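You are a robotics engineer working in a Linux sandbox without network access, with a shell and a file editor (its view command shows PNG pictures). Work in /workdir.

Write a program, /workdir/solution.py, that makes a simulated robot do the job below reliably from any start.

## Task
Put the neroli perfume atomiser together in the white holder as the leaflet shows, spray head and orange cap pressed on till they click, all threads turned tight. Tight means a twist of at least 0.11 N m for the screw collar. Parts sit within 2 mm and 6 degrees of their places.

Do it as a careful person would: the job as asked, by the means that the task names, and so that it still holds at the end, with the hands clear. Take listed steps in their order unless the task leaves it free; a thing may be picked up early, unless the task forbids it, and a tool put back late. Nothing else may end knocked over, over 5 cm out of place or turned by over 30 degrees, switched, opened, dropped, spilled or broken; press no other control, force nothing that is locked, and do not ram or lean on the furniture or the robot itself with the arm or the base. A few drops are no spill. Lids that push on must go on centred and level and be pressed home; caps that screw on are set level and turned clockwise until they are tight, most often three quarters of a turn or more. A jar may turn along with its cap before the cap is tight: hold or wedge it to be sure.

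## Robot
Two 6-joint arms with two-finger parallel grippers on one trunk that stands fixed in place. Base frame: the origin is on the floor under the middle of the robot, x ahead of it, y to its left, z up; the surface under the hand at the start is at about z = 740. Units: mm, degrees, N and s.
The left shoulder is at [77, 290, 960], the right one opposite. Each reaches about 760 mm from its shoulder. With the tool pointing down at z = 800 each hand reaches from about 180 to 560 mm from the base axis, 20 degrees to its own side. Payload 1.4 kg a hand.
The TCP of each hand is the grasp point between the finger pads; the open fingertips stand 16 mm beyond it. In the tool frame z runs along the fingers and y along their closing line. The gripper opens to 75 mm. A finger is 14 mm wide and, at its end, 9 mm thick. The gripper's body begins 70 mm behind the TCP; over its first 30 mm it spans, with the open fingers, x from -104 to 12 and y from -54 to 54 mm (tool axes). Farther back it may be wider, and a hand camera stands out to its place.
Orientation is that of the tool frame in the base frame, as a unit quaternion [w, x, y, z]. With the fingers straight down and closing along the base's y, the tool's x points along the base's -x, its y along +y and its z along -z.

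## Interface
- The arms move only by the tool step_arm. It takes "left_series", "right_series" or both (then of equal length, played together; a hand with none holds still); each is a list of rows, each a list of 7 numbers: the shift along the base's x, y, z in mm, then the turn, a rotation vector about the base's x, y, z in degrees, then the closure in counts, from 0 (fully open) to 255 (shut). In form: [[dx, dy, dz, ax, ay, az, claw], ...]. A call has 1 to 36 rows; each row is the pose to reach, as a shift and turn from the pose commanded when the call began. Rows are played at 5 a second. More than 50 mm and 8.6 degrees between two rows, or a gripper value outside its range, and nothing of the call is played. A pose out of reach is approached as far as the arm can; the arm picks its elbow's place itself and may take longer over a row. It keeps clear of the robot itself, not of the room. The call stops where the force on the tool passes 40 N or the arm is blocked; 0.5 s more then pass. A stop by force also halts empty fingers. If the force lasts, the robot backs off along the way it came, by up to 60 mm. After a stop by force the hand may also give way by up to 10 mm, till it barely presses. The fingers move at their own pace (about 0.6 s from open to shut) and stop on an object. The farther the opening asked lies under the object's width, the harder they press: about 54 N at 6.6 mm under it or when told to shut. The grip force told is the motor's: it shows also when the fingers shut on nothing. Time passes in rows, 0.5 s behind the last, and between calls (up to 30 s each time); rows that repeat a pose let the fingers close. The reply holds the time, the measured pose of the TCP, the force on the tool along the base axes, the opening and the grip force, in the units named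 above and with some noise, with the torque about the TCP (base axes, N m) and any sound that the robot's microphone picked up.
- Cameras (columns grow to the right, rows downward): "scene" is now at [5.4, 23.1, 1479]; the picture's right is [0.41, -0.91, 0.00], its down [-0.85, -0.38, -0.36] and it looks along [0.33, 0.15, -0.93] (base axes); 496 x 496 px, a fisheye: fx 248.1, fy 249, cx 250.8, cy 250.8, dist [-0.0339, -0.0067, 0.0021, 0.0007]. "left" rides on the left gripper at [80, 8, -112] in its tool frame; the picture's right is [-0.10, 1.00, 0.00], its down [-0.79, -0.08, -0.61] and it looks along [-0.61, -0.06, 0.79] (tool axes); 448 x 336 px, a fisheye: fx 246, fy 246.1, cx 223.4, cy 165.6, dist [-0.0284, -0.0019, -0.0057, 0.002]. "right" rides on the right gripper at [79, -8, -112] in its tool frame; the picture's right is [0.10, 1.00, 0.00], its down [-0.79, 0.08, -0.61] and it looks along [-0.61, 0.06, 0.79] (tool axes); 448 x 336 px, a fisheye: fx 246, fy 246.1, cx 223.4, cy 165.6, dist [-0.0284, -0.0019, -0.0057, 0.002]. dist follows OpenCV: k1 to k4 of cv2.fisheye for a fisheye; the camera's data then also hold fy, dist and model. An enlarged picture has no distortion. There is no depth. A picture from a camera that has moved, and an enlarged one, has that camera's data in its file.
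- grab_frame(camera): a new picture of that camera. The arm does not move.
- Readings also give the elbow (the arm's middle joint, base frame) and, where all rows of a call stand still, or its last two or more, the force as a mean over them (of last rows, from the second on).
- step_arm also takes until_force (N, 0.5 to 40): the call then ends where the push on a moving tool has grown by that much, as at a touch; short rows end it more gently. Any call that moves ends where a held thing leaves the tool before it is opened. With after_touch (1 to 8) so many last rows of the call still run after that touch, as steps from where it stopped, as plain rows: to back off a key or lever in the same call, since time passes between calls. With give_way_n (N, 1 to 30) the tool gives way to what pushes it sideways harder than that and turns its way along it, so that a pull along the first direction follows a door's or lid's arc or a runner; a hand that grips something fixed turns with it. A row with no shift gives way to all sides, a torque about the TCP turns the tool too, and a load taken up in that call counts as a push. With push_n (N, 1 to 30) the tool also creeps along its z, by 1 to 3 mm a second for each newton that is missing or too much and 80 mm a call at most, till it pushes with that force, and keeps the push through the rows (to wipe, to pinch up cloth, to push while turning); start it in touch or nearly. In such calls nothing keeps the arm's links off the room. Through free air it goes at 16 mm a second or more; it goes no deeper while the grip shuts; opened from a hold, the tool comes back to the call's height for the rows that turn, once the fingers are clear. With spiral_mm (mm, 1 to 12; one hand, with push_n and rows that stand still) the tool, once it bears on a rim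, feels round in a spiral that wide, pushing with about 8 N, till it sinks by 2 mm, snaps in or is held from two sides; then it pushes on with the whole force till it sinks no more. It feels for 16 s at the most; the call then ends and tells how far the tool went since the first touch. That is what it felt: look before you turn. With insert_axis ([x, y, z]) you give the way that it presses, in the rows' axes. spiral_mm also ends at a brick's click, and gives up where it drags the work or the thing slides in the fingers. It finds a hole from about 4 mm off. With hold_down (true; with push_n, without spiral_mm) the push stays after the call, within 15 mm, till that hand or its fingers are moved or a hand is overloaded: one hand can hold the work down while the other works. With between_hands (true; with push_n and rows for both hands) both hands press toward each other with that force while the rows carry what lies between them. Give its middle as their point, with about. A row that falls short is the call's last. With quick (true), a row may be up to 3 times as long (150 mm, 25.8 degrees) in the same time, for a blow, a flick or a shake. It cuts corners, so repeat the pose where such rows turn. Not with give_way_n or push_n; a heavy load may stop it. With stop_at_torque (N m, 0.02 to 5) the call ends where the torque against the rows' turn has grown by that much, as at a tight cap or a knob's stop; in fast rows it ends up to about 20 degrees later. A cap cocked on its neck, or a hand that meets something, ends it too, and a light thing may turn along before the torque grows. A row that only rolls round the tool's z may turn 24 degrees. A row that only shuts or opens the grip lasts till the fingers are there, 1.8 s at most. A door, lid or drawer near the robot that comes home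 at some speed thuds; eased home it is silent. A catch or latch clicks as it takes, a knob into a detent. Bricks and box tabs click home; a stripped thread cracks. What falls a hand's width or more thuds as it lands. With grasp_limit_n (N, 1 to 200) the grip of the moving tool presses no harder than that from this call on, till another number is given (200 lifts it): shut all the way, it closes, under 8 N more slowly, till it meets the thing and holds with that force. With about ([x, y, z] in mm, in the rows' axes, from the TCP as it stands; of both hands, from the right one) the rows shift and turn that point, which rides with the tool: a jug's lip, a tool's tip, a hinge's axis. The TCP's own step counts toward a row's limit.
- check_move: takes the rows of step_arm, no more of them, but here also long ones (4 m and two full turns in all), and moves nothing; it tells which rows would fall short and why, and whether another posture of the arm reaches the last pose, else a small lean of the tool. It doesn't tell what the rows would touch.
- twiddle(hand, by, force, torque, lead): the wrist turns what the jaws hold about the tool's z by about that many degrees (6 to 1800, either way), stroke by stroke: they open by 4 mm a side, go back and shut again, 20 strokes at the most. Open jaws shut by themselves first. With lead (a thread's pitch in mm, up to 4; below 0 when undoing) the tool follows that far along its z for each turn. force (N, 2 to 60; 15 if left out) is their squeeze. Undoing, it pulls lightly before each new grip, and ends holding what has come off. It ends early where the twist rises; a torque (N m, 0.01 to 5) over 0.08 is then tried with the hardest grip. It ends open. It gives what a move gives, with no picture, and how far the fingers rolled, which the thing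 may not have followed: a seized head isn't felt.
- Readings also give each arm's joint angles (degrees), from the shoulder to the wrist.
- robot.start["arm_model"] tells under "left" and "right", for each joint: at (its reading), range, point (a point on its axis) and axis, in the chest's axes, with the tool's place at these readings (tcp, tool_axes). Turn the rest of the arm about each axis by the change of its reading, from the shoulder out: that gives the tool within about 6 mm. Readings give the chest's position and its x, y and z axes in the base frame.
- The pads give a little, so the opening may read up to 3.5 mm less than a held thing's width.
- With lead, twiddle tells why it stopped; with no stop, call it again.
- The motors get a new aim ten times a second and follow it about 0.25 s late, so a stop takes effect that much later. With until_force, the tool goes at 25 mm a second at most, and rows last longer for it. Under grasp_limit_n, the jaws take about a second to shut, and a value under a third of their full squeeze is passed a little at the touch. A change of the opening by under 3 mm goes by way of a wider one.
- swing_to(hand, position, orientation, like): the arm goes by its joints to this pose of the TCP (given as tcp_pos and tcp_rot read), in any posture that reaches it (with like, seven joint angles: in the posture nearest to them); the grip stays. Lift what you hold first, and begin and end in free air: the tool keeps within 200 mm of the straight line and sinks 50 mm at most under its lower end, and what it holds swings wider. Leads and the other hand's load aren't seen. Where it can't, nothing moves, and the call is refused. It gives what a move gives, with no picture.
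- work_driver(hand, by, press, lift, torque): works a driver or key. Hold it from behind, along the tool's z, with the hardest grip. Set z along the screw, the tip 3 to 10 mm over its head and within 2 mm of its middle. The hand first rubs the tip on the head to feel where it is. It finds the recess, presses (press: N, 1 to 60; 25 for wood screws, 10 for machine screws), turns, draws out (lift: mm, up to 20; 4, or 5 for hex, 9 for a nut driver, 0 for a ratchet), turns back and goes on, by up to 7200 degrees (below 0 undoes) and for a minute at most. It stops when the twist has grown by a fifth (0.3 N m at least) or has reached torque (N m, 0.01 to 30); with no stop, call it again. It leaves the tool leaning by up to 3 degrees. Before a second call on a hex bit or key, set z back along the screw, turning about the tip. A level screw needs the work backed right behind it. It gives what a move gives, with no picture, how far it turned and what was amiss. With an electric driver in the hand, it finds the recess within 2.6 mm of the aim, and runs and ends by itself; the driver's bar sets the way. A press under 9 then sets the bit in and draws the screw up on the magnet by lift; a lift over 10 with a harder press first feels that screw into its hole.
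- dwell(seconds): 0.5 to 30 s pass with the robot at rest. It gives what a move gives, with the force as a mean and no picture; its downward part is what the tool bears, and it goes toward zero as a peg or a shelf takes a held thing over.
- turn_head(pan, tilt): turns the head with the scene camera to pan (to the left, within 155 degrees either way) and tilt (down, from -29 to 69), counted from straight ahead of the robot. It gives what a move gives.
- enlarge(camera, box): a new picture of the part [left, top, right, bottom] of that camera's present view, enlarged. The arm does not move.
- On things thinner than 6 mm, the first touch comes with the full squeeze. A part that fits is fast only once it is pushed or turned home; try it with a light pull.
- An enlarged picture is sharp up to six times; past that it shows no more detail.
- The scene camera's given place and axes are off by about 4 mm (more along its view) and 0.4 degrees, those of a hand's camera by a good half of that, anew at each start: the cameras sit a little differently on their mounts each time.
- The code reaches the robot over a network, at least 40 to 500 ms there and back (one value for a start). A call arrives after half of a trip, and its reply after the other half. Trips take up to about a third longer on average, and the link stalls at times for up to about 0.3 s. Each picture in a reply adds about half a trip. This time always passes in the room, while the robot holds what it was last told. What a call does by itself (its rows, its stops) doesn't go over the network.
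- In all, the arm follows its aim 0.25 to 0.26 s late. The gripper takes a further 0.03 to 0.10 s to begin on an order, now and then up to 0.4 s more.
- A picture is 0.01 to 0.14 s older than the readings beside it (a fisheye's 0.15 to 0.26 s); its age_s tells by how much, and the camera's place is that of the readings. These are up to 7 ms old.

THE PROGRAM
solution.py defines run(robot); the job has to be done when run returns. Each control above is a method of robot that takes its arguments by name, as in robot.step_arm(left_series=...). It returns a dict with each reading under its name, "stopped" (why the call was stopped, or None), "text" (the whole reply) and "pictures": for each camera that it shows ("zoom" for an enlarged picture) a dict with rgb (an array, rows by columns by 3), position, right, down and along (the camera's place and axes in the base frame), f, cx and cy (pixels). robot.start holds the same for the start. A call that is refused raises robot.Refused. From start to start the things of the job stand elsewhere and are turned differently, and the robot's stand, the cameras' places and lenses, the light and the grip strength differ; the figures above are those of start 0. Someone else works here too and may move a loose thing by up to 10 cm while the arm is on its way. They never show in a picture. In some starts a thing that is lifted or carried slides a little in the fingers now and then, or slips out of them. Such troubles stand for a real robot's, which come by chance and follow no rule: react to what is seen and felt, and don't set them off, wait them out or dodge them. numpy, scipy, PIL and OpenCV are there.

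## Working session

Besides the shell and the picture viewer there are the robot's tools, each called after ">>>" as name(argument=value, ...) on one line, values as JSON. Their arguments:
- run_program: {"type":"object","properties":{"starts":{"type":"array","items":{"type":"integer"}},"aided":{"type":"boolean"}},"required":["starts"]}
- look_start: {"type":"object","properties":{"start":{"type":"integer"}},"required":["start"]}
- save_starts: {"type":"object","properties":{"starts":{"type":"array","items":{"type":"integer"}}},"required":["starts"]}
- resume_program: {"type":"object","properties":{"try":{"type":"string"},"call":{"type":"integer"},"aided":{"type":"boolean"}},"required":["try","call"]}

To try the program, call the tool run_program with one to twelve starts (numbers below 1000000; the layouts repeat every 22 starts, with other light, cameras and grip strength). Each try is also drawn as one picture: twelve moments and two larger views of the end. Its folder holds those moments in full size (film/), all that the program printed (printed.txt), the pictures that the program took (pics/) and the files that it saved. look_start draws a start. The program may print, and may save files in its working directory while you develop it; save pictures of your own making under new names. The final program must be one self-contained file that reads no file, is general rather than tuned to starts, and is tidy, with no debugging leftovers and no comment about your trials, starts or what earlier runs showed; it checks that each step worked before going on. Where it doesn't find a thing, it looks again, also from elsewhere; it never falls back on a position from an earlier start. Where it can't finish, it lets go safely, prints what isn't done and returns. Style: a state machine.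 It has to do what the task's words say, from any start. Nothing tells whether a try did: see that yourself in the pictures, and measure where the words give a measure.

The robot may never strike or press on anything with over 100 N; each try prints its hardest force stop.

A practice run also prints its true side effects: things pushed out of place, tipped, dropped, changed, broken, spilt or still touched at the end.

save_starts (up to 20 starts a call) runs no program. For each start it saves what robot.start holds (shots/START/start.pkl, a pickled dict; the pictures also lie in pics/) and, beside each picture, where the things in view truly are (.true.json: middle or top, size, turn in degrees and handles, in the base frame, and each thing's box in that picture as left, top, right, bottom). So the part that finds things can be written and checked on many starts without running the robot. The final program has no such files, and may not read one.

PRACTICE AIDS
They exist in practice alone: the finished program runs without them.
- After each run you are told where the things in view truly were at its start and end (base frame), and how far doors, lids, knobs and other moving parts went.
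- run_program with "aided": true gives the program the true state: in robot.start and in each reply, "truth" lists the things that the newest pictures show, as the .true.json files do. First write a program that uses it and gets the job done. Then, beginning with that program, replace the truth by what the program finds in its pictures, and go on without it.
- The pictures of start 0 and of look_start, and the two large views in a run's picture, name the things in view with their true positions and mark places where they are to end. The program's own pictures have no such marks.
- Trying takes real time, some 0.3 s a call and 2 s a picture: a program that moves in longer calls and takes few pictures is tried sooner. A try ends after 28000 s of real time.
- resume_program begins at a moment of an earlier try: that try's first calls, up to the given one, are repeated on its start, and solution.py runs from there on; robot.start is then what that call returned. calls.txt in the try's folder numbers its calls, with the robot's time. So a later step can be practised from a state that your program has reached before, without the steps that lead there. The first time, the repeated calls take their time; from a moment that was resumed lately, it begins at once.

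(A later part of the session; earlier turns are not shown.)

```bash
cd /workdir; cat src/h_job.py
```

```text
# ---------------------------------------------------------------- the job

FIXED = variances(0.01, 0.01, 0.01, 0.01, 0.01, 0.01)
TIGHT, PITCH = 0.2, 3.0


def parked(side, work_bearing=0.0):
    """A pose out of the head's view of the work; within the robot's own width, unless the work lies on this side."""
    yaw = SIDES[side] * (34 + np.clip(SIDES[side] * work_bearing, 0, 40))
    return pose(arm_base(side) + turn(Z * yaw) @ (195, 0, 60), hand_axes(yaw))


class Job:
    """The state machine. Each state is a method that returns the name of the next."""

    def __init__(self, robot):
        self.robot = robot
        self.hands = [Hand(robot, side) for side in SIDES]
        self.lookout = Lookout(robot)
        self.todo = list(PARTS)
        self.places, self.others, self.spots = {}, None, None
        self.hand = self.choice = self.in_the_way = self.stand_home = None
        # The parts that may lie any way, with a point near each, and the spots where a part was wrongly seen.
        self.fallen, self.misses = {}, collections.defaultdict(list)
        # The last overview without the known things, and for each gripped part where else its colour was to be seen.
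        self.backdrop, self.lookalikes = None, {}
        self.fastened = False
        self.attempts = collections.Counter()
        self.retreats = 0

    @property
    def part(self):
        return self.in_the_way or self.todo[0]

    @property
    def fitted(self):
        return [part for part in PARTS if part not in self.todo]

    @property
    def axis(self):
        """Where the present part is to go on."""
        return self.places[PUMP if self.part in (COLLAR, HEAD) else HOLDER][:2, 3]

    def on_work(self, place):
        return stands(place) and np.linalg.norm(place[:2, 3] - self.axis) < 8

    def attempt(self, what, limit):
        """Count a try at something for the present part; how many there were before."""
        self.attempts[self.part, what] += 1
        if self.attempts[self.part, what] > limit:
            raise Hopeless(f"{limit} tries to {what} the {self.part.name} failed")
        return self.attempts[self.part, what] - 1

    def nearest_hand(self, point):
        return min(self.hands, key=lambda hand: np.linalg.norm(point - arm_base(hand.side)))

    def clearance(self, *without):
        return Clearance(self.others, {thing: place for thing, place in self.places.items() if thing not in without})

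    def planner(self, part=None, places=None):
        return Planner(self.hands, part or self.part, places or self.places, self.fitted, self.others, self.spots)

    def clearing_plan(self):
        """A plan that shifts the empty stand a little, if that makes the present part much easier to take."""
        stand, place, mover = self.places[STAND], self.places[self.part], self.planner(STAND)
        limit = self.planner().outlook(place) - 5
        cost, hand, grip, tool, width = mover.easiest(stand)
        foot = np.array(list(itertools.product(range(-32, 33, 8), range(-32, 33, 8), [3])))
        plans = []
        for angle in range(0, 360, 30) if cost < limit else ():
            spot = self.stand_home + turn(Z * angle) @ (32, 0, 0)
            shift = pose(spot - stand[:3, 3])
            if mover.on_table.gaps(carry(shift @ stand, foot))[2] > 0:
                after = self.planner(places={**self.places, STAND: shift @ stand}).outlook(place)
                plans.append(Plan(after + max(cost, mover.cost(hand, shift @ tool, width, mover.on_table, 70)) / 2,
                                  hand, grip, facing(stand) + grip.yaw, grip.lean, spot))
        return min((plan for plan in plans if plan.cost < limit), key=lambda plan: plan.cost, default=None)

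    # ---- moves

    def travel(self, goal, within=3.0):
        """Go to the goal, over all that stands in the way."""
        hand = self.hand
        points = hand_points(round(hand.width))
        if hand.held:
            points = np.r_[points, carry(hand.grip, np.concatenate(blocks_of(hand.held)))]
        clearance, start = self.clearance(hand.held), hand.tool
        distance, angle = gap_between(start, goal)
        far = distance > 200 and not hand.held
        level, pace, margin = 0.0, 20.0 if hand.held else 40.0, min(8 + distance / 10 + angle / 5, 27)
        for tool in way_between(hand.side, start, goal, np.linspace(0, 1, 25)):
            placed = carry(tool, points)
            lowest = placed[:, 2].min()
            lack = max(min(margin - clearance.gaps(placed)[3 + (margin > 20)], CARRY_Z + 25 - lowest), far * (CARRY_Z - lowest))
            if lack > 0:
                level = max(level, tool[2, 3] + lack)
        if level > min(start[2, 3], goal[2, 3]):
            up, down = (way_up(hand.side, tool, max(0, level - tool[2, 3])) for tool in (start, goal))
            for tool in up + down[::-1]:
                if max(gap_between(tool, hand.tool)) > 6:
                    hand.reach(tool, within=3.5, pace=pace, tries=2)
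        hand.reach(goal, within, pace)

    def park(self):
        if self.hand is not None:
            self.travel(parked(self.hand.side, heading(self.places[HOLDER][:3, 3])), within=25)
        self.hand = None

    def take_up(self, hand):
        """Work with this hand. Its first look is at its own fingers and the holder, which ties its readings to the table."""
        if hand is not self.hand:
            self.park()
        self.hand = hand
        if hand.width < 70:
            hand.open(75)
        if not hand.anchored:
            self.travel(self.planner().view_of_work(hand), within=10)
            hand.calibrate()
            self.see_holder()
            hand.anchored = True

    def let_go(self):
        """Open the fingers and lift them clear of the part between them."""
        hand = self.hand
        top = hand.held.levels(hand.tool @ hand.grip)[1] if hand.held else self.part.levels(self.places[self.part])[1]
        hand.open(hand.width + 2 * SPARE)
        hand.lift(top + 12 - hand.tool[2, 3] - tips_level(hand.tool[:3, :3]))

    def withdraw(self):
        """Loosen the fingers and rise to carrying height."""
        hand = self.hand
        hand.open(hand.width + 2 * SPARE if hand.held or hand.grip_force > 2 else hand.width)
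        hand.lift(max(CARRY_Z + 20 - hand.tool[2, 3], 20))

    def aligned(self, height, shift=(0, 0)):
        """The tool's pose that holds the part upright on the axis of the work, this high over the holder."""
        hand, holder = self.hand, self.places[HOLDER]
        axes = hand_axes(self.choice.yaw, self.choice.lean)
        axes = turn_between(axes @ hand.grip[:3, 2], Z) @ axes
        if self.part.period:
            axes = turn(Z * wrap(heading(holder[:3, 0]) - heading(axes @ hand.grip[:3, 0]), 180)) @ axes
        return pose(np.r_[self.axis + shift, holder[2, 3] + height] - axes @ hand.grip[:3, 3], axes)

    def stroke(self, yaws):
        """Turn the gripped collar clockwise through these yaws, the last way to its seat in steps; whether it is tight."""
        hand, place = self.hand, self.places[COLLAR]
        tools = [about(place[:3, 3], turn(Z * (yaw - yaws[0]))) @ hand.tool for yaw in yaws]
        loose = (place[2, 3] - self.places[HOLDER][2, 3] - COLLAR.seat - 0.7) / PITCH * 360
        swift = max(1, sum(yaws[0] - yaw < loose for yaw in yaws))
        hand.follow(tools[:swift], push=3)
        for tool in tools[swift:]:
            before = hand.torque[2]
            hand.follow([tool] * 3, push=2)
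            if hand.torque[2] > TIGHT and before > 0.75 * TIGHT:
                return True
        return False

    # ---- looks

    def see_holder(self):
        if self.hand.look_at(HOLDER, self.places, FIXED) is None:
            raise Trouble("the holder isn't seen")

    def see_held(self, picture=None):
        if not self.hand.look_at_held(self.places, picture):
            raise Trouble(f"the {self.part.name} isn't seen in the fingers")

    def see_work(self):
        """Measure the held part and the work below it; how far the part is off the work's axis, and how high."""
        hand, part = self.hand, self.part
        self.see_holder()
        points = carry(hand.grip, part.corners())
        if part in (COLLAR, HEAD):
            points = np.r_[points, carry(inverse(hand.tool) @ self.places[PUMP], PUMP.corners() * (1, 1, 0) + 5 * Z)]
        picture = hand.picture(carry(inverse(hand.mount), points), 6)
        self.see_held(picture)
        if part in (COLLAR, HEAD):
            pump = hand.look_at(PUMP, self.places, variances(0.6, 0.6, 0.2, 0.2, 0.2, 0.1), picture, enough=80)
            if pump is not None:
                self.places[PUMP] = upright((*pump[:2, 3], self.places[PUMP][2, 3]))
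        place = (hand.tool @ hand.grip)[:3, 3]
        return np.linalg.norm(place[:2] - self.axis), place[2] - self.places[HOLDER][2, 3]

    def see_fitted(self):
        """How high over the holder the part sits on the work, or None if it isn't seen there."""
        part = self.part
        self.see_holder()
        for doubt in (variances(0.5, 0.5, 3, 0.7, 0.7, 0.7), variances(1.5, 1.5, 6, 4, 4, 3)):
            place = self.hand.look_at(part, self.places, doubt, least=0.4)
            if place is not None and part.seat - 4 < place[2, 3] - self.places[HOLDER][2, 3] < part.caught + 7:
                self.places[part][2, 3] = place[2, 3]
                return place[2, 3] - self.places[HOLDER][2, 3]
        return None

    def find(self, part, camera, candidates):
        """Look closely at these spots, each with its weight, for the part; whether it was found."""
        known = {thing: place for thing, place in self.places.items() if thing is not part}
        best, least = None, 0.4
        for middle, weight in candidates:
            picture = camera.close_up(middle) if weight > least else None
            if picture is not None:
                place, worth = locate_part(picture, part, middle, known, part in self.fallen)
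                if worth * weight > least:
                    best, least = place, worth * weight
            if least > 0.65:
                break
        if best is not None:
            self.places[part] = best
        return best is not None

    def find_among(self, part, camera, overview):
        """Look for the part wherever the overview has its colour, and for the pump in its stand; less so where it was missed."""
        candidates = [(self.places[STAND][:3, 3] + 89 * Z, 1.0)] if part is PUMP and STAND in self.places else []
        if part is not PUMP or part in self.fallen:
            rest = overview.without(self.places, [hand for hand in self.hands if hand is not camera])
            around = self.fallen.get(part, self.places[HOLDER][:3, 3])
            candidates += rest.candidates(part, around, part in self.fallen, self.lookalikes.get(part, 0))
        missed = np.reshape(self.misses[part], (-1, 3))
        return self.find(part, camera, [(middle, weight * 0.7 ** (np.linalg.norm((missed - middle)[:, :2], axis=1) < 30).sum())
                                        for middle, weight in candidates])

    def find_again(self, part):
        """Whether the part is still at its place, as far as the head can see that place."""
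        if part not in self.places:
            return False
        place = self.places[part]
        outline = carry(place, part.corners() * (1, 1, 0) + Z * part.span[1] / 2)
        hidden = self.clearance(part, STAND).hidden_share(self.lookout.lens.pose[:3, 3], outline)
        if not (self.on_work(place) or hidden > 0.25 or self.find(part, self.lookout, [(outline.mean(axis=0), 1.0)])):
            self.lose(part, place[:3, 3])
        return part in self.places

    def lose(self, part, point):
        """Forget the part's place: it may lie any way round this point."""
        self.places.pop(part, None)
        if part is STAND:
            self.stand_home = None
        else:
            self.fallen[part] = point

    def miss(self, why):
        """The hand doesn't find the part where it was seen."""
        middle = carry(self.places[self.part], self.part.middle)
        self.misses[self.part].append(middle)
        self.lose(self.part, middle)
        raise Trouble(why)

    # ---- states

    def start(self):
        for hand in self.hands:
            hand.reach(parked(hand.side), within=25)
        holder = self.lookout.find_holder()
        if holder is None:
            self.attempt("find the holder for", 2)
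            return "start"
        self.places[HOLDER] = holder
        for hand in self.hands:
            hand.reach(parked(hand.side, heading(holder[:3, 3])), within=25)
        return "survey"

    def survey(self):
        """With the arms out of the way, find all parts that are still to be fitted."""
        self.in_the_way = None
        self.attempt("find", 16)
        self.park()
        self.lookout.face(self.places[HOLDER][:3, 3])
        missing = [part for part in [STAND] + self.todo if not self.find_again(part)]
        overview = self.lookout.overview()
        for part in missing:
            self.find_among(part, self.lookout, overview)
        if PUMP in self.fitted and STAND in self.places and self.stand_home is None:
            self.stand_home = self.places[STAND][:3, 3].copy()
        self.backdrop = overview.without(self.places, self.hands)
        self.others, self.spots = self.backdrop.heights(), overview.bare_spots()
        return "plan" if self.part in self.places else "search"

    def search(self):
        """Look for the part from other places with a hand's camera, and where the parked arm hid the table."""
        part, holder = self.part, self.places[HOLDER][:3, 3]
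        count = self.attempt("search for", 16)
        if count % 8 == 7:
            self.misses.clear()
        if count % 4 == 2 and self.attempts[part, "reach"]:
            return "inspect"
        self.fallen.setdefault(part, holder)
        target = (self.fallen[part], holder, holder + turn(Z * 60 * count) @ (130, 0, 0))[min(count % 4, 2)]
        self.take_up(self.nearest_hand(target))
        self.travel(self.planner().search_pose(self.hand, target, (50, -50)[(count + count // 4) % 2]), within=15)
        for camera in (self.hand, self.lookout):
            overview = camera.overview()
            if part is PUMP and STAND not in self.places:
                self.find_among(STAND, camera, overview)
            if self.find_among(part, camera, overview):
                self.others = self.others_without(part)
                return "plan"
        return "search"

    def inspect(self):
        """Look whether the part has come to sit on the work."""
        self.take_up(self.hand or self.nearest_hand(self.places[HOLDER][:3, 3]))
        self.travel(self.planner().view_of_work(self.hand), within=10)
        self.places[self.part] = raised(self.places[HOLDER], self.part.seat + 2)
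        return "verify"

    def others_without(self, part):
        """The map of heights, less what this part was taken for while it was unknown."""
        near_part = np.linalg.norm(GRID - carry(self.places[part], part.middle)[:2], axis=2) < np.ptp(part.span) / 2 + 25
        return np.where(near_part & (self.others < TABLE_Z + 100), np.float32(TABLE_Z), self.others)

    def plan(self):
        before = self.attempt("reach", 16)
        self.choice = self.planner().best(self.places[self.part])
        log('plan', self.choice and (self.choice.cost, self.choice.hand.side, *self.choice[2:]), 'tilt', tilt_of(self.places[self.part]))
        if self.choice and self.choice.cost > 14 and before < 4 and STAND in self.places and self.stand_home is not None:
            clearing = self.clearing_plan()
            log('clearing', clearing and (clearing.cost, clearing.hand.side, *clearing[2:]))
            if clearing:
                self.choice, self.in_the_way = clearing, STAND
        if self.choice is None or self.choice.cost > 260:
            raise Hopeless(f"no hand can take the {self.part.name} where it is")
        self.take_up(self.choice.hand)
        return "approach"

    def approach(self):
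        """Come over the part, and measure it from high up and from close by."""
        hand, part, grip, planned = self.hand, self.part, self.choice.grip, self.places[self.part]
        self.travel(view_pose(hand.side, tool_for(part, planned, grip)), within=10)
        fallen = part in self.fallen and not self.on_work(planned)
        if fallen and not (part is PUMP and stands(planned)):
            if not self.find(part, hand, [(carry(planned, part.middle), 1.2)]):
                self.miss(f"what was taken for the {part.name} is something else")
        for unsure in (8, 2):
            expected = self.places[part]
            level = not lies(expected) and not self.on_work(expected)
            rise, lean = (0.3, 0.1) if level else (unsure / 3, unsure / 2)
            place = hand.look_at(part, self.places, doubt_of(expected, unsure, unsure, rise, lean, lean, unsure),
                                 enough=40 * (unsure < 8), fallen=fallen)
            if place is None:
                self.miss(f"the {part.name} isn't where it was seen")
            if level and stands(place) and stands(expected):
                place = upright((*place[:2, 3], expected[2, 3]), facing(place))
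                if part is PUMP and STAND in self.places:
                    self.places[STAND][:2, 3] = place[:2, 3]
            self.places[part] = place
            tool = tool_for(part, place, grip)
            if max(angle_between(place[:3, 2], planned[:3, 2]), *gap_between(tool, tool_for(part, planned, grip))) > 25:
                return "plan"
            hover = raised(tool, part.levels(place)[1] + 10 - tool[2, 3] - tips_level(tool[:3, :3]))
            if unsure == 8:
                hand.open(grip_widths(part, place, tool)[1] + 2 * SPARE)
                self.travel(hover, within=2.5)
        hand.reach(hover, within=2.5)
        return "grasp"

    def grasp(self):
        hand, part, place = self.hand, self.part, self.places[self.part]
        goal = tool_for(part, place, self.choice.grip)
        narrowest, widest = grip_widths(part, place, goal)
        hand.lower(goal)
        log('at grasp', twist_of(inverse(goal) @ hand.tool))
        if hand.tool[2, 3] > goal[2, 3] + max(4, 0.5 * part.pad_depth):
            raise Trouble(f"the fingers met something beside the {part.name}")
        hand.shut(part.squeeze)
        if not narrowest - 3.5 < hand.width < widest + 1.6:
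            if self.on_work(place):
                self.miss(f"the {part.name} isn't on the work")
            raise Trouble(f"the fingers didn't close on the {part.name}")
        self.fastened, self.lookalikes[part] = self.fastened and self.on_work(place), self.backdrop.lookalikes(part)
        hand.held, hand.grip, hand.held_width, hand.clicked = part, inverse(hand.tool) @ place, hand.width, False
        hand.grip[1, 3] -= carry(hand.grip, part.middle)[1]
        self.see_held()
        if self.on_work(place):
            return "judge"
        hand.lift(14 - part.span[0] * stands(place))
        return "carry" if self.choice.spot is None else "set_down"

    def set_down(self):
        """Put the part on the chosen spot of the table."""
        hand, part, choice = self.hand, self.part, self.choice
        self.travel(raised(set_down_pose(part, hand.grip, choice.yaw, choice.lean, choice.spot), 25))
        hand.look_at_held(self.places)
        hand.lower(raised(set_down_pose(part, hand.grip, choice.yaw, choice.lean, choice.spot), -6), step=4)
        self.places[part] = hand.tool @ hand.grip
        if part is not STAND:
            self.fallen[part] = carry(self.places[part], part.middle)
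        log('set down', part.levels(self.places[part]), tilt_of(self.places[part]))
        self.let_go()
        return "finish" if self.retreats else "survey"

    def carry(self):
        self.travel(self.aligned(self.part.clear + 12))
        self.see_work()
        return "insert"

    def insert(self):
        """Lower the part onto the work; each new try aims a little differently."""
        hand, part = self.hand, self.part
        before = self.attempt("insert", 26)
        if before % 9 == 8 and part is not PUMP:
            return "put_aside"
        shift = turn(Z * (self.choice.yaw + 144 * before))[:2, 0] * 0.2 * (before % 9)
        above = self.aligned(part.entry + 4, shift)
        if hand.tool[2, 3] > above[2, 3] + 10:
            hand.reach(self.aligned(part.clear + 5), within=2, pace=10, tries=3)
            hand.lower(above)
        hand.reach(above, within=1.2, pace=10, tries=3)
        self.see_work()
        log('hover', twist_of(inverse(self.places[HOLDER]) @ hand.tool @ hand.grip))
        hand.reach(self.aligned(part.entry + 2.5, shift), within=0.9, pace=10)
        hand.lower(self.aligned(part.seat - 0.5, shift), step=3.5, urge=1.5)
        hand.stay(push=1)
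        return "judge"

    def judge(self):
        """See whether the held part has entered its fit."""
        part = self.part
        off, height = self.see_work()
        log('inserted', off, twist_of(inverse(self.places[HOLDER]) @ self.hand.tool @ self.hand.grip), 'pump', twist_of(inverse(self.places[HOLDER]) @ self.places.get(PUMP, np.eye(4)))[:2])
        if not self.hand.clicked and (height > part.caught or off > (4 if part is FLASK else 1.8) + 0.2 * self.attempts[part, "insert"]):
            return "back_off"
        self.places[part], self.fastened = raised(self.places[HOLDER], height), part in (FLASK, PUMP)
        return {COLLAR: "screw", HEAD: "press", CAP: "press"}.get(part, "release")

    def back_off(self):
        """Lift the part straight off the work, for another try."""
        hand, part = self.hand, self.part
        place = (hand.tool @ hand.grip)[:3, 3]
        height = part.clear if np.linalg.norm(place[:2] - self.axis) > 5 else part.entry
        hand.stay(push=0)
        hand.lift(max(self.places[HOLDER][2, 3] + height + 5 - place[2], 4))
        return "insert"

    def screw(self):
        """Turn the collar, stroke by stroke, till it is down on its seat and the twist has risen."""
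        hand, place, now_lean = self.hand, self.places[COLLAR], self.choice.lean
        hand.held = None
        clearance = self.clearance(*self.fitted, COLLAR)
        lean, yaws = plan_strokes(hand, place, clearance)
        if len(yaws) < 3:
            raise Hopeless("there is no room to turn the collar")
        log('strokes', lean, yaws[0], yaws[-1])
        now = stroke_yaws(hand, place, now_lean, self.choice.yaw, clearance) or [self.choice.yaw]
        for _ in range(6 + 300 // len(yaws)):
            tight = self.stroke(now)
            hand.open(40)
            height = self.see_fitted()
            log('stroke', tight, height, self.robot.truth.get('screw collar', {}).get('yaw'), self.robot.truth.get('screw collar', {}).get('centre'))
            if tight and height is not None and height < COLLAR.seat + 1.2:
                self.fastened = True
                return "release"
            yaw = heading(hand.tool[:3, 1]) - 90
            back = wrap(yaws[0] - yaw - 60) + 60
            shares = np.linspace(0, 1, int(np.hypot(back, lean - now_lean) / 7) + 3)[1:]
            hand.follow([tool_on(COLLAR, place, yaw + back * share, now_lean + (lean - now_lean) * share) for share in shares])
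            now_lean, now = lean, yaws
            hand.reach(tool_on(COLLAR, place, yaws[0], lean), within=2, tries=2)
            hand.shut(COLLAR.squeeze)
            if abs(hand.width - COLLAR.grip_width) > 4:
                raise Trouble("the fingers didn't close on the collar")
        raise Trouble("the collar doesn't get tight")

    def press(self):
        """Push harder, step by step, till the part clicks."""
        hand, start = self.hand, self.hand.reading
        for push in (7, 11, 15, 19, 23):
            if hand.clicked or np.linalg.norm((hand.reading - start)[:2, 3]) > 2 + push / 4:
                break
            if hand.play([start] * 5, push=push)["stopped"]:
                break
        hand.stay(push=1)
        log('pressed', push, hand.clicked)
        self.fastened = hand.clicked
        return "release" if self.fastened else "back_off"

    def release(self):
        self.let_go()
        return "verify"

    def verify(self):
        """With the fingers clear, see that the part sits on its seat."""
        part = self.part
        height = self.see_fitted()
        log('placed', part.name, height)
        if height is None:
            self.lose(part, self.places[part][:3, 3])
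            return "survey"
        if height > part.seat + 2.6 or not self.fastened:
            return "plan"
        self.todo.pop(0)
        self.fastened = False
        for hand in self.hands:
            hand.shunned.clear()
        return "survey" if self.todo else "finish"

    def regain(self):
        """Get clear after a trouble, and go on from what can be seen and felt."""
        hand, part = self.hand, self.part
        self.attempt("recover", 14)
        if hand is None:
            return "survey" if HOLDER in self.places else "start"
        hand.shunned.append(hand.tool)
        if hand.holding and not hand.clicked:
            hand.stay(push=0)
            hand.lift(30)
            if self.attempt("carry", 6) == 0 or part in (PUMP, STAND):
                return "carry" if self.choice.spot is None else "set_down"
            return "put_aside"
        self.fastened |= hand.holding
        lost, point = hand.held is not None, hand.tool[:3, 3]
        if lost:
            self.lose(part, point)
        elif hand.width < 70 and part is not STAND:
            self.fallen[part] = point
        self.withdraw()
        return "inspect" if lost and part is not STAND and np.linalg.norm(point[:2] - self.axis) < 35 else "survey"

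    def put_aside(self):
        """Choose a bare spot of the table for the held part."""
        hand, planner = self.hand, self.planner()
        lean = self.choice.grip.lean
        options = list(planner.set_downs(hand, hand.grip, hand.width, lean))
        if not options:
            raise Hopeless(f"there is no room to put the {self.part.name} down")
        _, yaw, spot = min(options, key=lambda option: option[0])
        self.choice = self.choice._replace(yaw=yaw, lean=lean, spot=spot)
        return "set_down"

    def give_up(self):
        """Set down what is held, on a bare spot or else right where it is, and let go."""
        hand = self.hand
        self.retreats += 1
        if hand is None or self.retreats > 3:
            return "report"
        if hand.holding and not hand.clicked:
            if self.retreats == 1 and not self.on_work(hand.tool @ hand.grip):
                return "put_aside"
            hand.lower(raised(hand.tool, TABLE_Z - hand.tool[2, 3]))
        self.withdraw()
        return "finish"

    def finish(self):
        self.park()
        return "report"

    def report(self):
        if self.todo:
            print("Not done: still to be fitted are the " + ", the ".join(part.name for part in self.todo) + ".")
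        else:
            print("Done: the atomiser is put together.")
```

```bash
cd /workdir; cat src/a_geom.py src/b_vision.py src/c_arm.py
```

```text
import collections
import functools
import itertools

import cv2
import numpy as np
from scipy.ndimage import maximum_filter, uniform_filter1d
from scipy.spatial import ConvexHull
from scipy.spatial.transform import Rotation

# ---------------------------------------------------------------- geometry

X, Y, Z = np.eye(3)
TABLE_Z = 740.0


def unit(v):
    v = np.asarray(v, float)
    return v / np.linalg.norm(v, axis=-1, keepdims=True)


def turn(vector):
    """Rotation matrix of a rotation vector in degrees."""
    return Rotation.from_rotvec(np.radians(vector)).as_matrix()


def turn_vector(matrix):
    return np.degrees(Rotation.from_matrix(matrix[:3, :3]).as_rotvec())


def turn_between(a, b):
    """The shortest rotation that takes direction a to direction b."""
    a, b = unit(a), unit(b)
    axis = np.cross(a, b)
    size = np.linalg.norm(axis)
    return np.eye(3) if size < 1e-9 else turn(axis / size * np.degrees(np.arctan2(size, a @ b)))


def angle_between(a, b):
    return np.degrees(np.arccos(np.clip(unit(a) @ unit(b), -1, 1)))


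def wrap(angle, period=360.0):
    return (angle + period / 2) % period - period / 2


def pose(place=(0, 0, 0), rotation=None):
    result = np.eye(4)
    result[:3, 3] = place
    if rotation is not None:
        result[:3, :3] = rotation[:3, :3]
    return result


def upright(place, yaw=0.0):
    return pose(place, turn(Z * yaw))


def heading(vector):
    return np.degrees(np.arctan2(vector[1], vector[0]))


def inverse(frame):
    return pose(-frame[:3, :3].T @ frame[:3, 3], frame[:3, :3].T)


def carry(frame, points):
    return np.asarray(points, float) @ frame[:3, :3].T + frame[:3, 3]


def twist(six):
    """The pose made of a shift (mm) and a rotation vector (degrees)."""
    return pose(six[:3], turn(six[3:]))


def twist_of(frame):
    return np.r_[frame[:3, 3], turn_vector(frame)]


def about(point, rotation):
    point = np.asarray(point, float)
    return pose(point - rotation @ point, rotation)


def adjoint(frame):
    """Takes a small shift and turn, given in the axes that this frame is given in, to the frame's own axes."""
    back = frame[:3, :3].T
    return np.block([[back, back @ np.radians(np.cross(np.eye(3), frame[:3, 3])).T], [np.zeros((3, 3)), back]])


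def raised(frame, height):
    return pose(Z * height) @ frame


def tilt_of(frame):
    return angle_between(frame[:3, 2], Z)


def stands(frame):
    return tilt_of(frame) < 20


def lies(frame):
    return 20 <= tilt_of(frame) <= 160


def facing(frame):
    """The heading of a lying thing's axis, or else of its long side."""
    return heading(frame[:3, 2 if lies(frame) else 0])


# ---------------------------------------------------------------- pictures and edge fitting

class Picture:
    """A picture with its camera. Points are given in the camera's frame."""

    def __init__(self, data):
        self.rgb = np.asarray(data["rgb"]).astype(np.float32)
        self.height, self.width = self.rgb.shape[:2]
        axes = np.array([data["right"], data["down"], data["along"]], float).T
        self.pose = pose(data["position"], Rotation.from_matrix(axes).as_matrix())
        self.focal = np.array([data["f"], data.get("fy", data["f"])], float)
        self.centre = np.array([data["cx"], data["cy"]], float)
        self.dist = np.array(data["dist"], float) if data.get("model") == "fisheye" else None
        self.smooth = cv2.GaussianBlur(self.rgb, (0, 0), 0.8)
        self.level = cv2.GaussianBlur(self.rgb, (0, 0), 3.0) + 14.0
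        self.fields = {}

    def field(self, blur):
        """Edge directions as doubled angles, with a length that saturates at clear edges."""
        if blur not in self.fields:
            gx, gy = (cv2.Sobel(self.smooth, -1, *order) / 8 / self.level for order in ((1, 0), (0, 1)))
            xx, yy, diagonal = contrast(gx) ** 2, contrast(gy) ** 2, contrast(gx + gy) ** 2
            doubled = np.dstack([xx - yy, diagonal - xx - yy]) / (xx + yy + 0.02 ** 2)[..., None]
            self.fields[blur] = cv2.GaussianBlur(doubled.astype(np.float32), (0, 0), blur)
        return self.fields[blur]

    def project(self, points):
        points = np.asarray(points, float)
        if self.dist is None:
            flat = points[..., :2] / np.maximum(points[..., 2:], 1e-3)
        else:
            radius = np.maximum(np.linalg.norm(points[..., :2], axis=-1, keepdims=True), 1e-9)
            angle = np.arctan2(radius, points[..., 2:])
            flat = points[..., :2] / radius * angle * np.polyval(np.r_[self.dist[::-1], 1], angle ** 2)
        return flat * self.focal + self.centre

    def rays(self, pixels):
        """Directions through pixels of an enlarged (undistorted) picture."""
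        flat = (np.asarray(pixels, float) - self.centre) / self.focal
        return unit(np.concatenate([flat, np.ones_like(flat[..., :1])], axis=-1))

    def holds(self, pixels, margin=3):
        return ((pixels >= margin) & (pixels <= np.array([self.width, self.height]) - 1 - margin)).all(axis=-1)

    def pixels_of(self, base_points):
        return self.project(carry(inverse(self.pose), base_points))

    def on_level(self, pixels, z):
        """Where the rays through these pixels meet the height z, in the base frame."""
        rays = self.rays(pixels) @ self.pose[:3, :3].T
        return self.pose[:3, 3] + rays * (z - self.pose[2, 3]) / rays[..., 2:]

    @staticmethod
    def sample(image, pixels):
        pixels = np.asarray(pixels, np.float32)
        return cv2.remap(image, pixels[..., 0], pixels[..., 1], cv2.INTER_LINEAR, borderMode=cv2.BORDER_REPLICATE)


class Shape:
    """A rigid thing as straight edges, rounded blocks, and rings and walls about its z axis; its solids hide edges.

    Borders are straight edges that run anticlockwise round a whiter patch.
    """

    def __init__(self, borders=(), lines=(), rounded=(), rings=(), walls=(), boxes=(), drums=(), hulls=()):
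        self.lines = [(np.array(a, float), np.array(b, float)) for a, b in (*borders, *lines)]
        self.border_count = len(borders)
        self.rounded, self.rings, self.walls, self.drums = list(rounded), list(rings), list(walls), list(drums)
        self.hulls = list(hulls)
        for low, high in boxes:
            self.hulls.append(np.c_[np.r_[np.eye(3), -np.eye(3)], np.r_[-np.array(high), low]])

    def edges(self, eye, step):
        """Points, directions and edge numbers of all edges, seen from the eye."""
        lines = list(self.lines)
        for low, high, radius in self.rounded:
            middle, core = np.add(low, high) / 2, np.subtract(high, low) / 2 - radius
            for out in map(np.array, itertools.product((-1, 0, 1), repeat=3)):
                if np.abs(out).sum() == 2:
                    along = core * (out == 0)
                    normal = unit(np.cross(along, eye - middle - out * core))
                    normal *= np.sign(normal @ out)
                    if (normal * out >= 0).all():
                        point = middle + out * core + radius * normal
                        lines.append((point - along, point + along))
        reach = np.hypot(eye[0], eye[1])
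        for low, high, radius in self.walls:
            if reach > radius:
                for side in (-1, 1):
                    angle = np.arctan2(eye[1], eye[0]) + side * np.arccos(radius / reach)
                    foot = radius * np.array([np.cos(angle), np.sin(angle), 0])
                    lines.append((foot + low * Z, foot + high * Z))
        points, directions = [], []
        for a, b in lines:
            count = max(2, int(np.linalg.norm(b - a) / step))
            points.append(a + np.outer((np.arange(count) + 0.5) / count, b - a))
            directions.append(np.tile(unit(b - a), (count, 1)))
        for height, radius in self.rings:
            angle = np.linspace(0, 2 * np.pi, max(12, int(2 * np.pi * radius / step)), endpoint=False)
            points.append(np.c_[radius * np.cos(angle), radius * np.sin(angle), np.full_like(angle, height)])
            directions.append(np.c_[-np.sin(angle), np.cos(angle), 0 * angle])
        numbers = np.concatenate([np.full(len(p), k) for k, p in enumerate(points)])
        return np.concatenate(points), np.concatenate(directions), numbers

    def hides(self, eye, points, grow):
        """Which of the points lie behind this thing's solids, each grown by so many mm."""
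        hidden = np.zeros(len(points), bool)
        way = points - eye + 1e-9
        for planes in self.hulls:
            speed = way @ planes[:, :3].T
            meet = (grow - planes[:, 3] - planes[:, :3] @ eye) / speed
            enter = np.where(speed < 0, meet, 0).max(axis=1)
            leave = np.where(speed > 0, meet, 1).min(axis=1)
            hidden |= np.maximum(enter, 0) < np.minimum(leave, 1)
        for low, high, radius in self.drums:
            a = (way[:, :2] ** 2).sum(axis=1)
            b = way[:, :2] @ eye[:2]
            root = np.sqrt(np.maximum(b * b - a * (eye[:2] @ eye[:2] - (radius + grow) ** 2), 0))
            ends = (np.array([[low - grow], [high + grow]]) - eye[2]) / way[:, 2]
            enter = np.maximum((-b - root) / a, ends.min(axis=0))
            leave = np.minimum((-b + root) / a, ends.max(axis=0))
            hidden |= np.maximum(enter, 0) < np.minimum(leave, 1)
        return hidden


def rectangle(half_x, half_y, z):
    corners = [(half_x, half_y, z), (-half_x, half_y, z), (-half_x, -half_y, z), (half_x, -half_y, z)]
    return [(corners[k], corners[(k + 1) % 4]) for k in range(4)]


def posts(half_x, half_y, low, high):
    return [((x, y, low), (x, y, high)) for x in (-half_x, half_x) for y in (-half_y, half_y)]


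def visible_edges(picture, shape, frame, blockers=(), spacing=3.0):
    """The shape's edge points that the picture shows, with their pixels, normals and edge numbers."""
    eye = inverse(frame)[:3, 3]
    points, directions, numbers = shape.edges(eye, spacing * np.linalg.norm(eye) / picture.focal[0])
    seen = carry(frame, points)
    pixels = picture.project(seen)
    along = picture.project(carry(frame, points + 0.05 * directions)) - pixels
    keep = picture.holds(pixels) & (seen[:, 2] > 10) & ~shape.hides(eye, points, -0.06)
    for other, other_frame, grow in blockers:
        back = inverse(other_frame)
        keep &= ~other.hides(back[:3, 3], carry(back, seen), grow)
    normals = unit(np.c_[along[:, 1], -along[:, 0]] + 1e-12)
    return points[keep], pixels[keep], normals[keep], numbers[keep]


def contrast(change):
    """Size of a relative change of colour; a change of hue counts more than one of shade."""
    shade = change.mean(axis=-1)
    return np.sqrt(shade ** 2 + 3.0 * ((change - shade[..., None]) ** 2).sum(axis=-1))


def edge_profiles(picture, shape, pixels, normals, numbers, reach):
    """Edge strength across each edge point, in steps of half a pixel, averaged along the edge."""
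    offsets = np.arange(-2 * reach - 2, 2 * reach + 3) / 2
    grid = pixels[:, None] + normals[:, None] * offsets[None, :, None]
    colours = picture.sample(picture.smooth, grid)
    change = (colours[:, 2:] - colours[:, :-2]) / picture.sample(picture.level, grid)[:, 1:-1]
    runs = np.flatnonzero((np.diff(numbers) != 0) | (np.linalg.norm(np.diff(pixels, axis=0), axis=1) > 8)) + 1
    change = np.concatenate([uniform_filter1d(part, 3, axis=0, mode="nearest") for part in np.split(change, runs)])
    wrong_way = (numbers < shape.border_count)[:, None] & (change[..., 2] < 0)
    return offsets[1:-1], np.where(wrong_way, 0, contrast(change))


def match_edges(picture, shape, pixels, normals, numbers, reach):
    """Offset of the likeliest edge from each point, and a weight for it."""
    offsets, strength = edge_profiles(picture, shape, pixels, normals, numbers, reach)
    before, middle, after = strength[:, :-2], strength[:, 1:-1], strength[:, 2:]
    worth = np.where((middle >= before) & (middle > after), middle / (middle + 0.05), 0)
    best = (worth * np.exp(-(offsets[1:-1] / (reach + 1)) ** 2)).argmax(axis=1)
    row = np.arange(len(best))
    a, b, c = before[row, best], middle[row, best], after[row, best]
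    fine = np.clip(0.5 * (c - a) / np.maximum(2 * b - a - c, 1e-6), -0.5, 0.5)
    weight = np.where(worth[row, best] > 0, b ** 2 / (b ** 2 + 0.025 ** 2), 0)
    return offsets[1:-1][best] + 0.5 * fine, weight


class Fit:
    """A shape's pose in a camera's frame, the share of its edges found there, and the pose's information."""

    def __init__(self, frame, support=0.0, count=0, information=None):
        self.frame, self.support, self.count, self.information = frame, support, count, information


def fit_shape(pictures, shape, frame, prior, blockers=(), reaches=(8, 5, 3, 2, 2)):
    """Fit a shape to the edges in pictures from one place; prior(frame) gives residuals in sigmas."""
    nudges = [twist(step) for step in np.eye(6) * 1e-3]
    damping = np.diag([1e-6] * 5 + [1e-6 if shape.lines else 1e6])
    result = Fit(frame)
    for reach in reaches:
        sets = []
        for picture in pictures:
            points, pixels, normals, numbers = visible_edges(picture, shape, frame, blockers)
            if len(points) > 3:
                offsets, weight = match_edges(picture, shape, pixels, normals, numbers, reach)
                sets.append((picture, points, pixels + normals * offsets[:, None], normals, weight))
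        if not sets:
            return Fit(frame)
        found = np.concatenate([entry[4] for entry in sets])

        def misses(candidate):
            return np.concatenate([((picture.project(carry(candidate, points)) - targets) * normals).sum(axis=1)
                                   for picture, points, targets, normals, _ in sets])

        for _ in range(4):
            miss, pull = misses(frame), prior(frame)
            slope = np.array([misses(frame @ nudge) - miss for nudge in nudges]).T * 1e3
            slope[:, 5] *= bool(shape.lines)
            pull_slope = np.array([prior(frame @ nudge) - pull for nudge in nudges]).T * 1e3
            weight = found / (1 + (miss / (0.3 * reach)) ** 2) ** 2 / max(1.0, found.sum() / 30)
            information = slope.T @ (slope * weight[:, None])
            step = np.linalg.solve(information + pull_slope.T @ pull_slope + damping,
                                   -slope.T @ (weight * miss) - pull_slope.T @ pull)
            frame = frame @ twist(step)
        support = float((found * (np.abs(misses(frame)) < 1.0)).mean())
        result = Fit(frame, support, len(found), information)
    return result


def near(frame, spread):
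    """A prior that keeps a pose near this one, with a covariance in its own axes (mm and degrees)."""
    back, scale = inverse(frame), np.linalg.inv(np.linalg.cholesky(spread))
    return lambda candidate: scale @ twist_of(back @ candidate)


def variances(*sigmas):
    return np.diag(np.square(sigmas, dtype=float))


def search_shape(picture, shape, frames, window, blockers=(), count=4, blur=1.5):
    """Slide the shape, in each of these poses, across the picture by up to window mm; the best poses first."""
    found = []
    field = picture.field(blur)
    for frame in frames:
        points, pixels, normals, _ = visible_edges(picture, shape, frame, blockers, spacing=2.0)
        if len(points) < 8:
            continue
        middle = carry(frame, points.mean(axis=0))
        span = int(window * picture.focal[0] / np.linalg.norm(middle)) + 1
        cells = np.round(pixels).astype(int)
        low, high = cells.min(axis=0), cells.max(axis=0) + 1
        template = np.zeros((*(high - low)[::-1], 2), np.float32)
        template[cells[:, 1] - low[1], cells[:, 0] - low[0]] = np.c_[
            normals[:, 0] ** 2 - normals[:, 1] ** 2, 2 * normals[:, 0] * normals[:, 1]]
        padded = cv2.copyMakeBorder(field, span, span, span, span, cv2.BORDER_CONSTANT)
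        score = cv2.matchTemplate(padded[low[1]:high[1] + 2 * span, low[0]:high[0] + 2 * span], template, cv2.TM_CCORR)
        score /= len(points)
        peaks = np.argwhere(score == maximum_filter(score, 9))
        for row, column in peaks[np.argsort(-score[peaks[:, 0], peaks[:, 1]])[:count]]:
            ray = picture.rays(picture.project(middle) + (column - span, row - span))
            found.append((score[row, column], pose(ray * np.linalg.norm(middle) - middle) @ frame))
    found.sort(key=lambda entry: -entry[0])
    return [frame for _, frame in found[:count]]


# ---------------------------------------------------------------- the arm's geometry

SIDES = {"left": 1, "right": -1}
UPPER_ARM, FOREARM, WRIST_LINK, HAND_LENGTH, TCP_OFFSET = 264.0, 252.2, 74.0, 166.3, 44.0
FOREARM_KINK = 13.76
# The plate that the arms stand on, with the margin that they keep from it.
PLATE_FRONT, PLATE_HALF_WIDTH, PLATE_TOP = 182.0, 450.0, 866.0
FINGERS_DOWN = np.diag([-1.0, 1.0, -1.0])


def arm_base(side):
    return np.array([60.0, 300.0 * SIDES[side], 960.0])


def hand_axes(yaw, lean=0.0):
    """Fingers down with the camera on the near side, leaning away from it by lean degrees."""
    return turn(Z * yaw) @ turn(-Y * lean) @ FINGERS_DOWN


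def posture(side, tool):
    """The arm's joints for a tool pose: their points and axes, and the room left to the nearest limit."""
    base = arm_base(side)
    x_axis, z_axis = tool[:3, 0], tool[:3, 2]
    wrist = tool[:3, 3] - HAND_LENGTH * z_axis - TCP_OFFSET * x_axis
    out = unit((wrist - base) * (1, 1, 0))
    across = np.cross(Z, out)
    link = unit(z_axis - (z_axis @ across) * across + 1e-9)
    shoulder, hinge = base + 20 * out, wrist - WRIST_LINK * link
    span = np.linalg.norm(hinge - shoulder)
    bend = np.arccos(np.clip((span ** 2 - UPPER_ARM ** 2 - FOREARM ** 2) / (2 * UPPER_ARM * FOREARM), -1, 1))
    upper = (np.arctan2((hinge - shoulder) @ out, (hinge - shoulder)[2])
             - np.arctan2(FOREARM * np.sin(bend), UPPER_ARM + FOREARM * np.cos(bend)))
    elbow = shoulder + UPPER_ARM * (np.sin(upper) * out + np.cos(upper) * Z)
    swivel = np.cross(across, link)
    pitch = wrap(np.degrees(np.arctan2(link @ out, link[2]) - upper - bend) - FOREARM_KINK)
    sideways = np.degrees(np.arcsin(np.clip(z_axis @ across, -1, 1)))
    roll = np.degrees(np.arctan2(np.cross(swivel, x_axis) @ z_axis, swivel @ x_axis))
    room = min(UPPER_ARM + FOREARM - span, span - 120, 2 * (88 - abs(pitch)), 88 - abs(sideways), 112 - abs(roll))
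    return (np.array([base, shoulder, elbow, hinge, wrist, wrist]),
            np.array([Z, across, across, across, swivel, z_axis]), room)


def eased(side, tool, then=lambda tool: tool):
    """The pose that follows from this one, tipped to or from the arm's base and drawn in as far as the arm needs."""
    out = unit((tool[:3, 3] - arm_base(side)) * (1, 1, 0))
    options = []
    for tip, pull in sorted(itertools.product(range(-36, 37, 6), range(0, 121, 12)), key=lambda pair: np.hypot(2 * pair[0], pair[1])):
        tipped = about(tool[:3, 3], turn(np.cross(out, Z) * tip)) @ tool
        if not tip or angle_between(tipped[:3, 2], -Z) < 50:
            options.append(pose(-pull * out) @ then(tipped))
            if posture(side, options[-1])[2] > 10:
                break
    return max(options, key=lambda option: posture(side, option)[2])


def way_up(side, tool, height):
    """Two poses that lead up from this one: straight as far as the arm reaches, and then eased to the full height."""
    straight = itertools.takewhile(lambda rise: posture(side, raised(tool, rise))[2] > 4, np.linspace(0, height, 9))
    rise = max(straight, default=0)
    return [raised(tool, rise), raised(tool, rise) if rise == height else eased(side, raised(tool, height))]


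def arm_blocks(side, tool):
    """Convex blocks that hold the arm's links and its hand, as their corners."""
    cube = 60 * np.array(list(itertools.product((-1, 1), repeat=3)))
    points = [arm_base(side) - 80 * Z, *posture(side, tool)[0][1:5], *carry(tool, [(-50, 0, -80), (50, 0, -100), (0, 0, -25)])]
    return [np.r_[a + cube, b + cube] for a, b in zip(points, points[1:])]


def joint_effects(side, tool):
    """Shift (mm) and turn (degrees) of the tool for one degree of each joint, as columns."""
    points, axes, _ = posture(side, tool)
    return np.r_[np.radians(np.cross(axes, tool[:3, 3] - points)).T, axes.T]


def with_joints_turned(side, tool, angles):
    points, axes, _ = posture(side, tool)
    for point, axis, angle in zip(points[::-1], axes[::-1], angles[::-1]):
        tool = about(point, turn(axis * angle)) @ tool
    return tool


def joint_turns(joints, start, end):
    """The turns of the joints, with these effects, that lead from one pose to another nearby."""
    change = np.r_[end[:3, 3] - start[:3, 3], turn_vector(end[:3, :3] @ start[:3, :3].T)]
    return np.linalg.solve(joints.T @ joints + 0.01 * np.eye(6), joints.T @ change)
```

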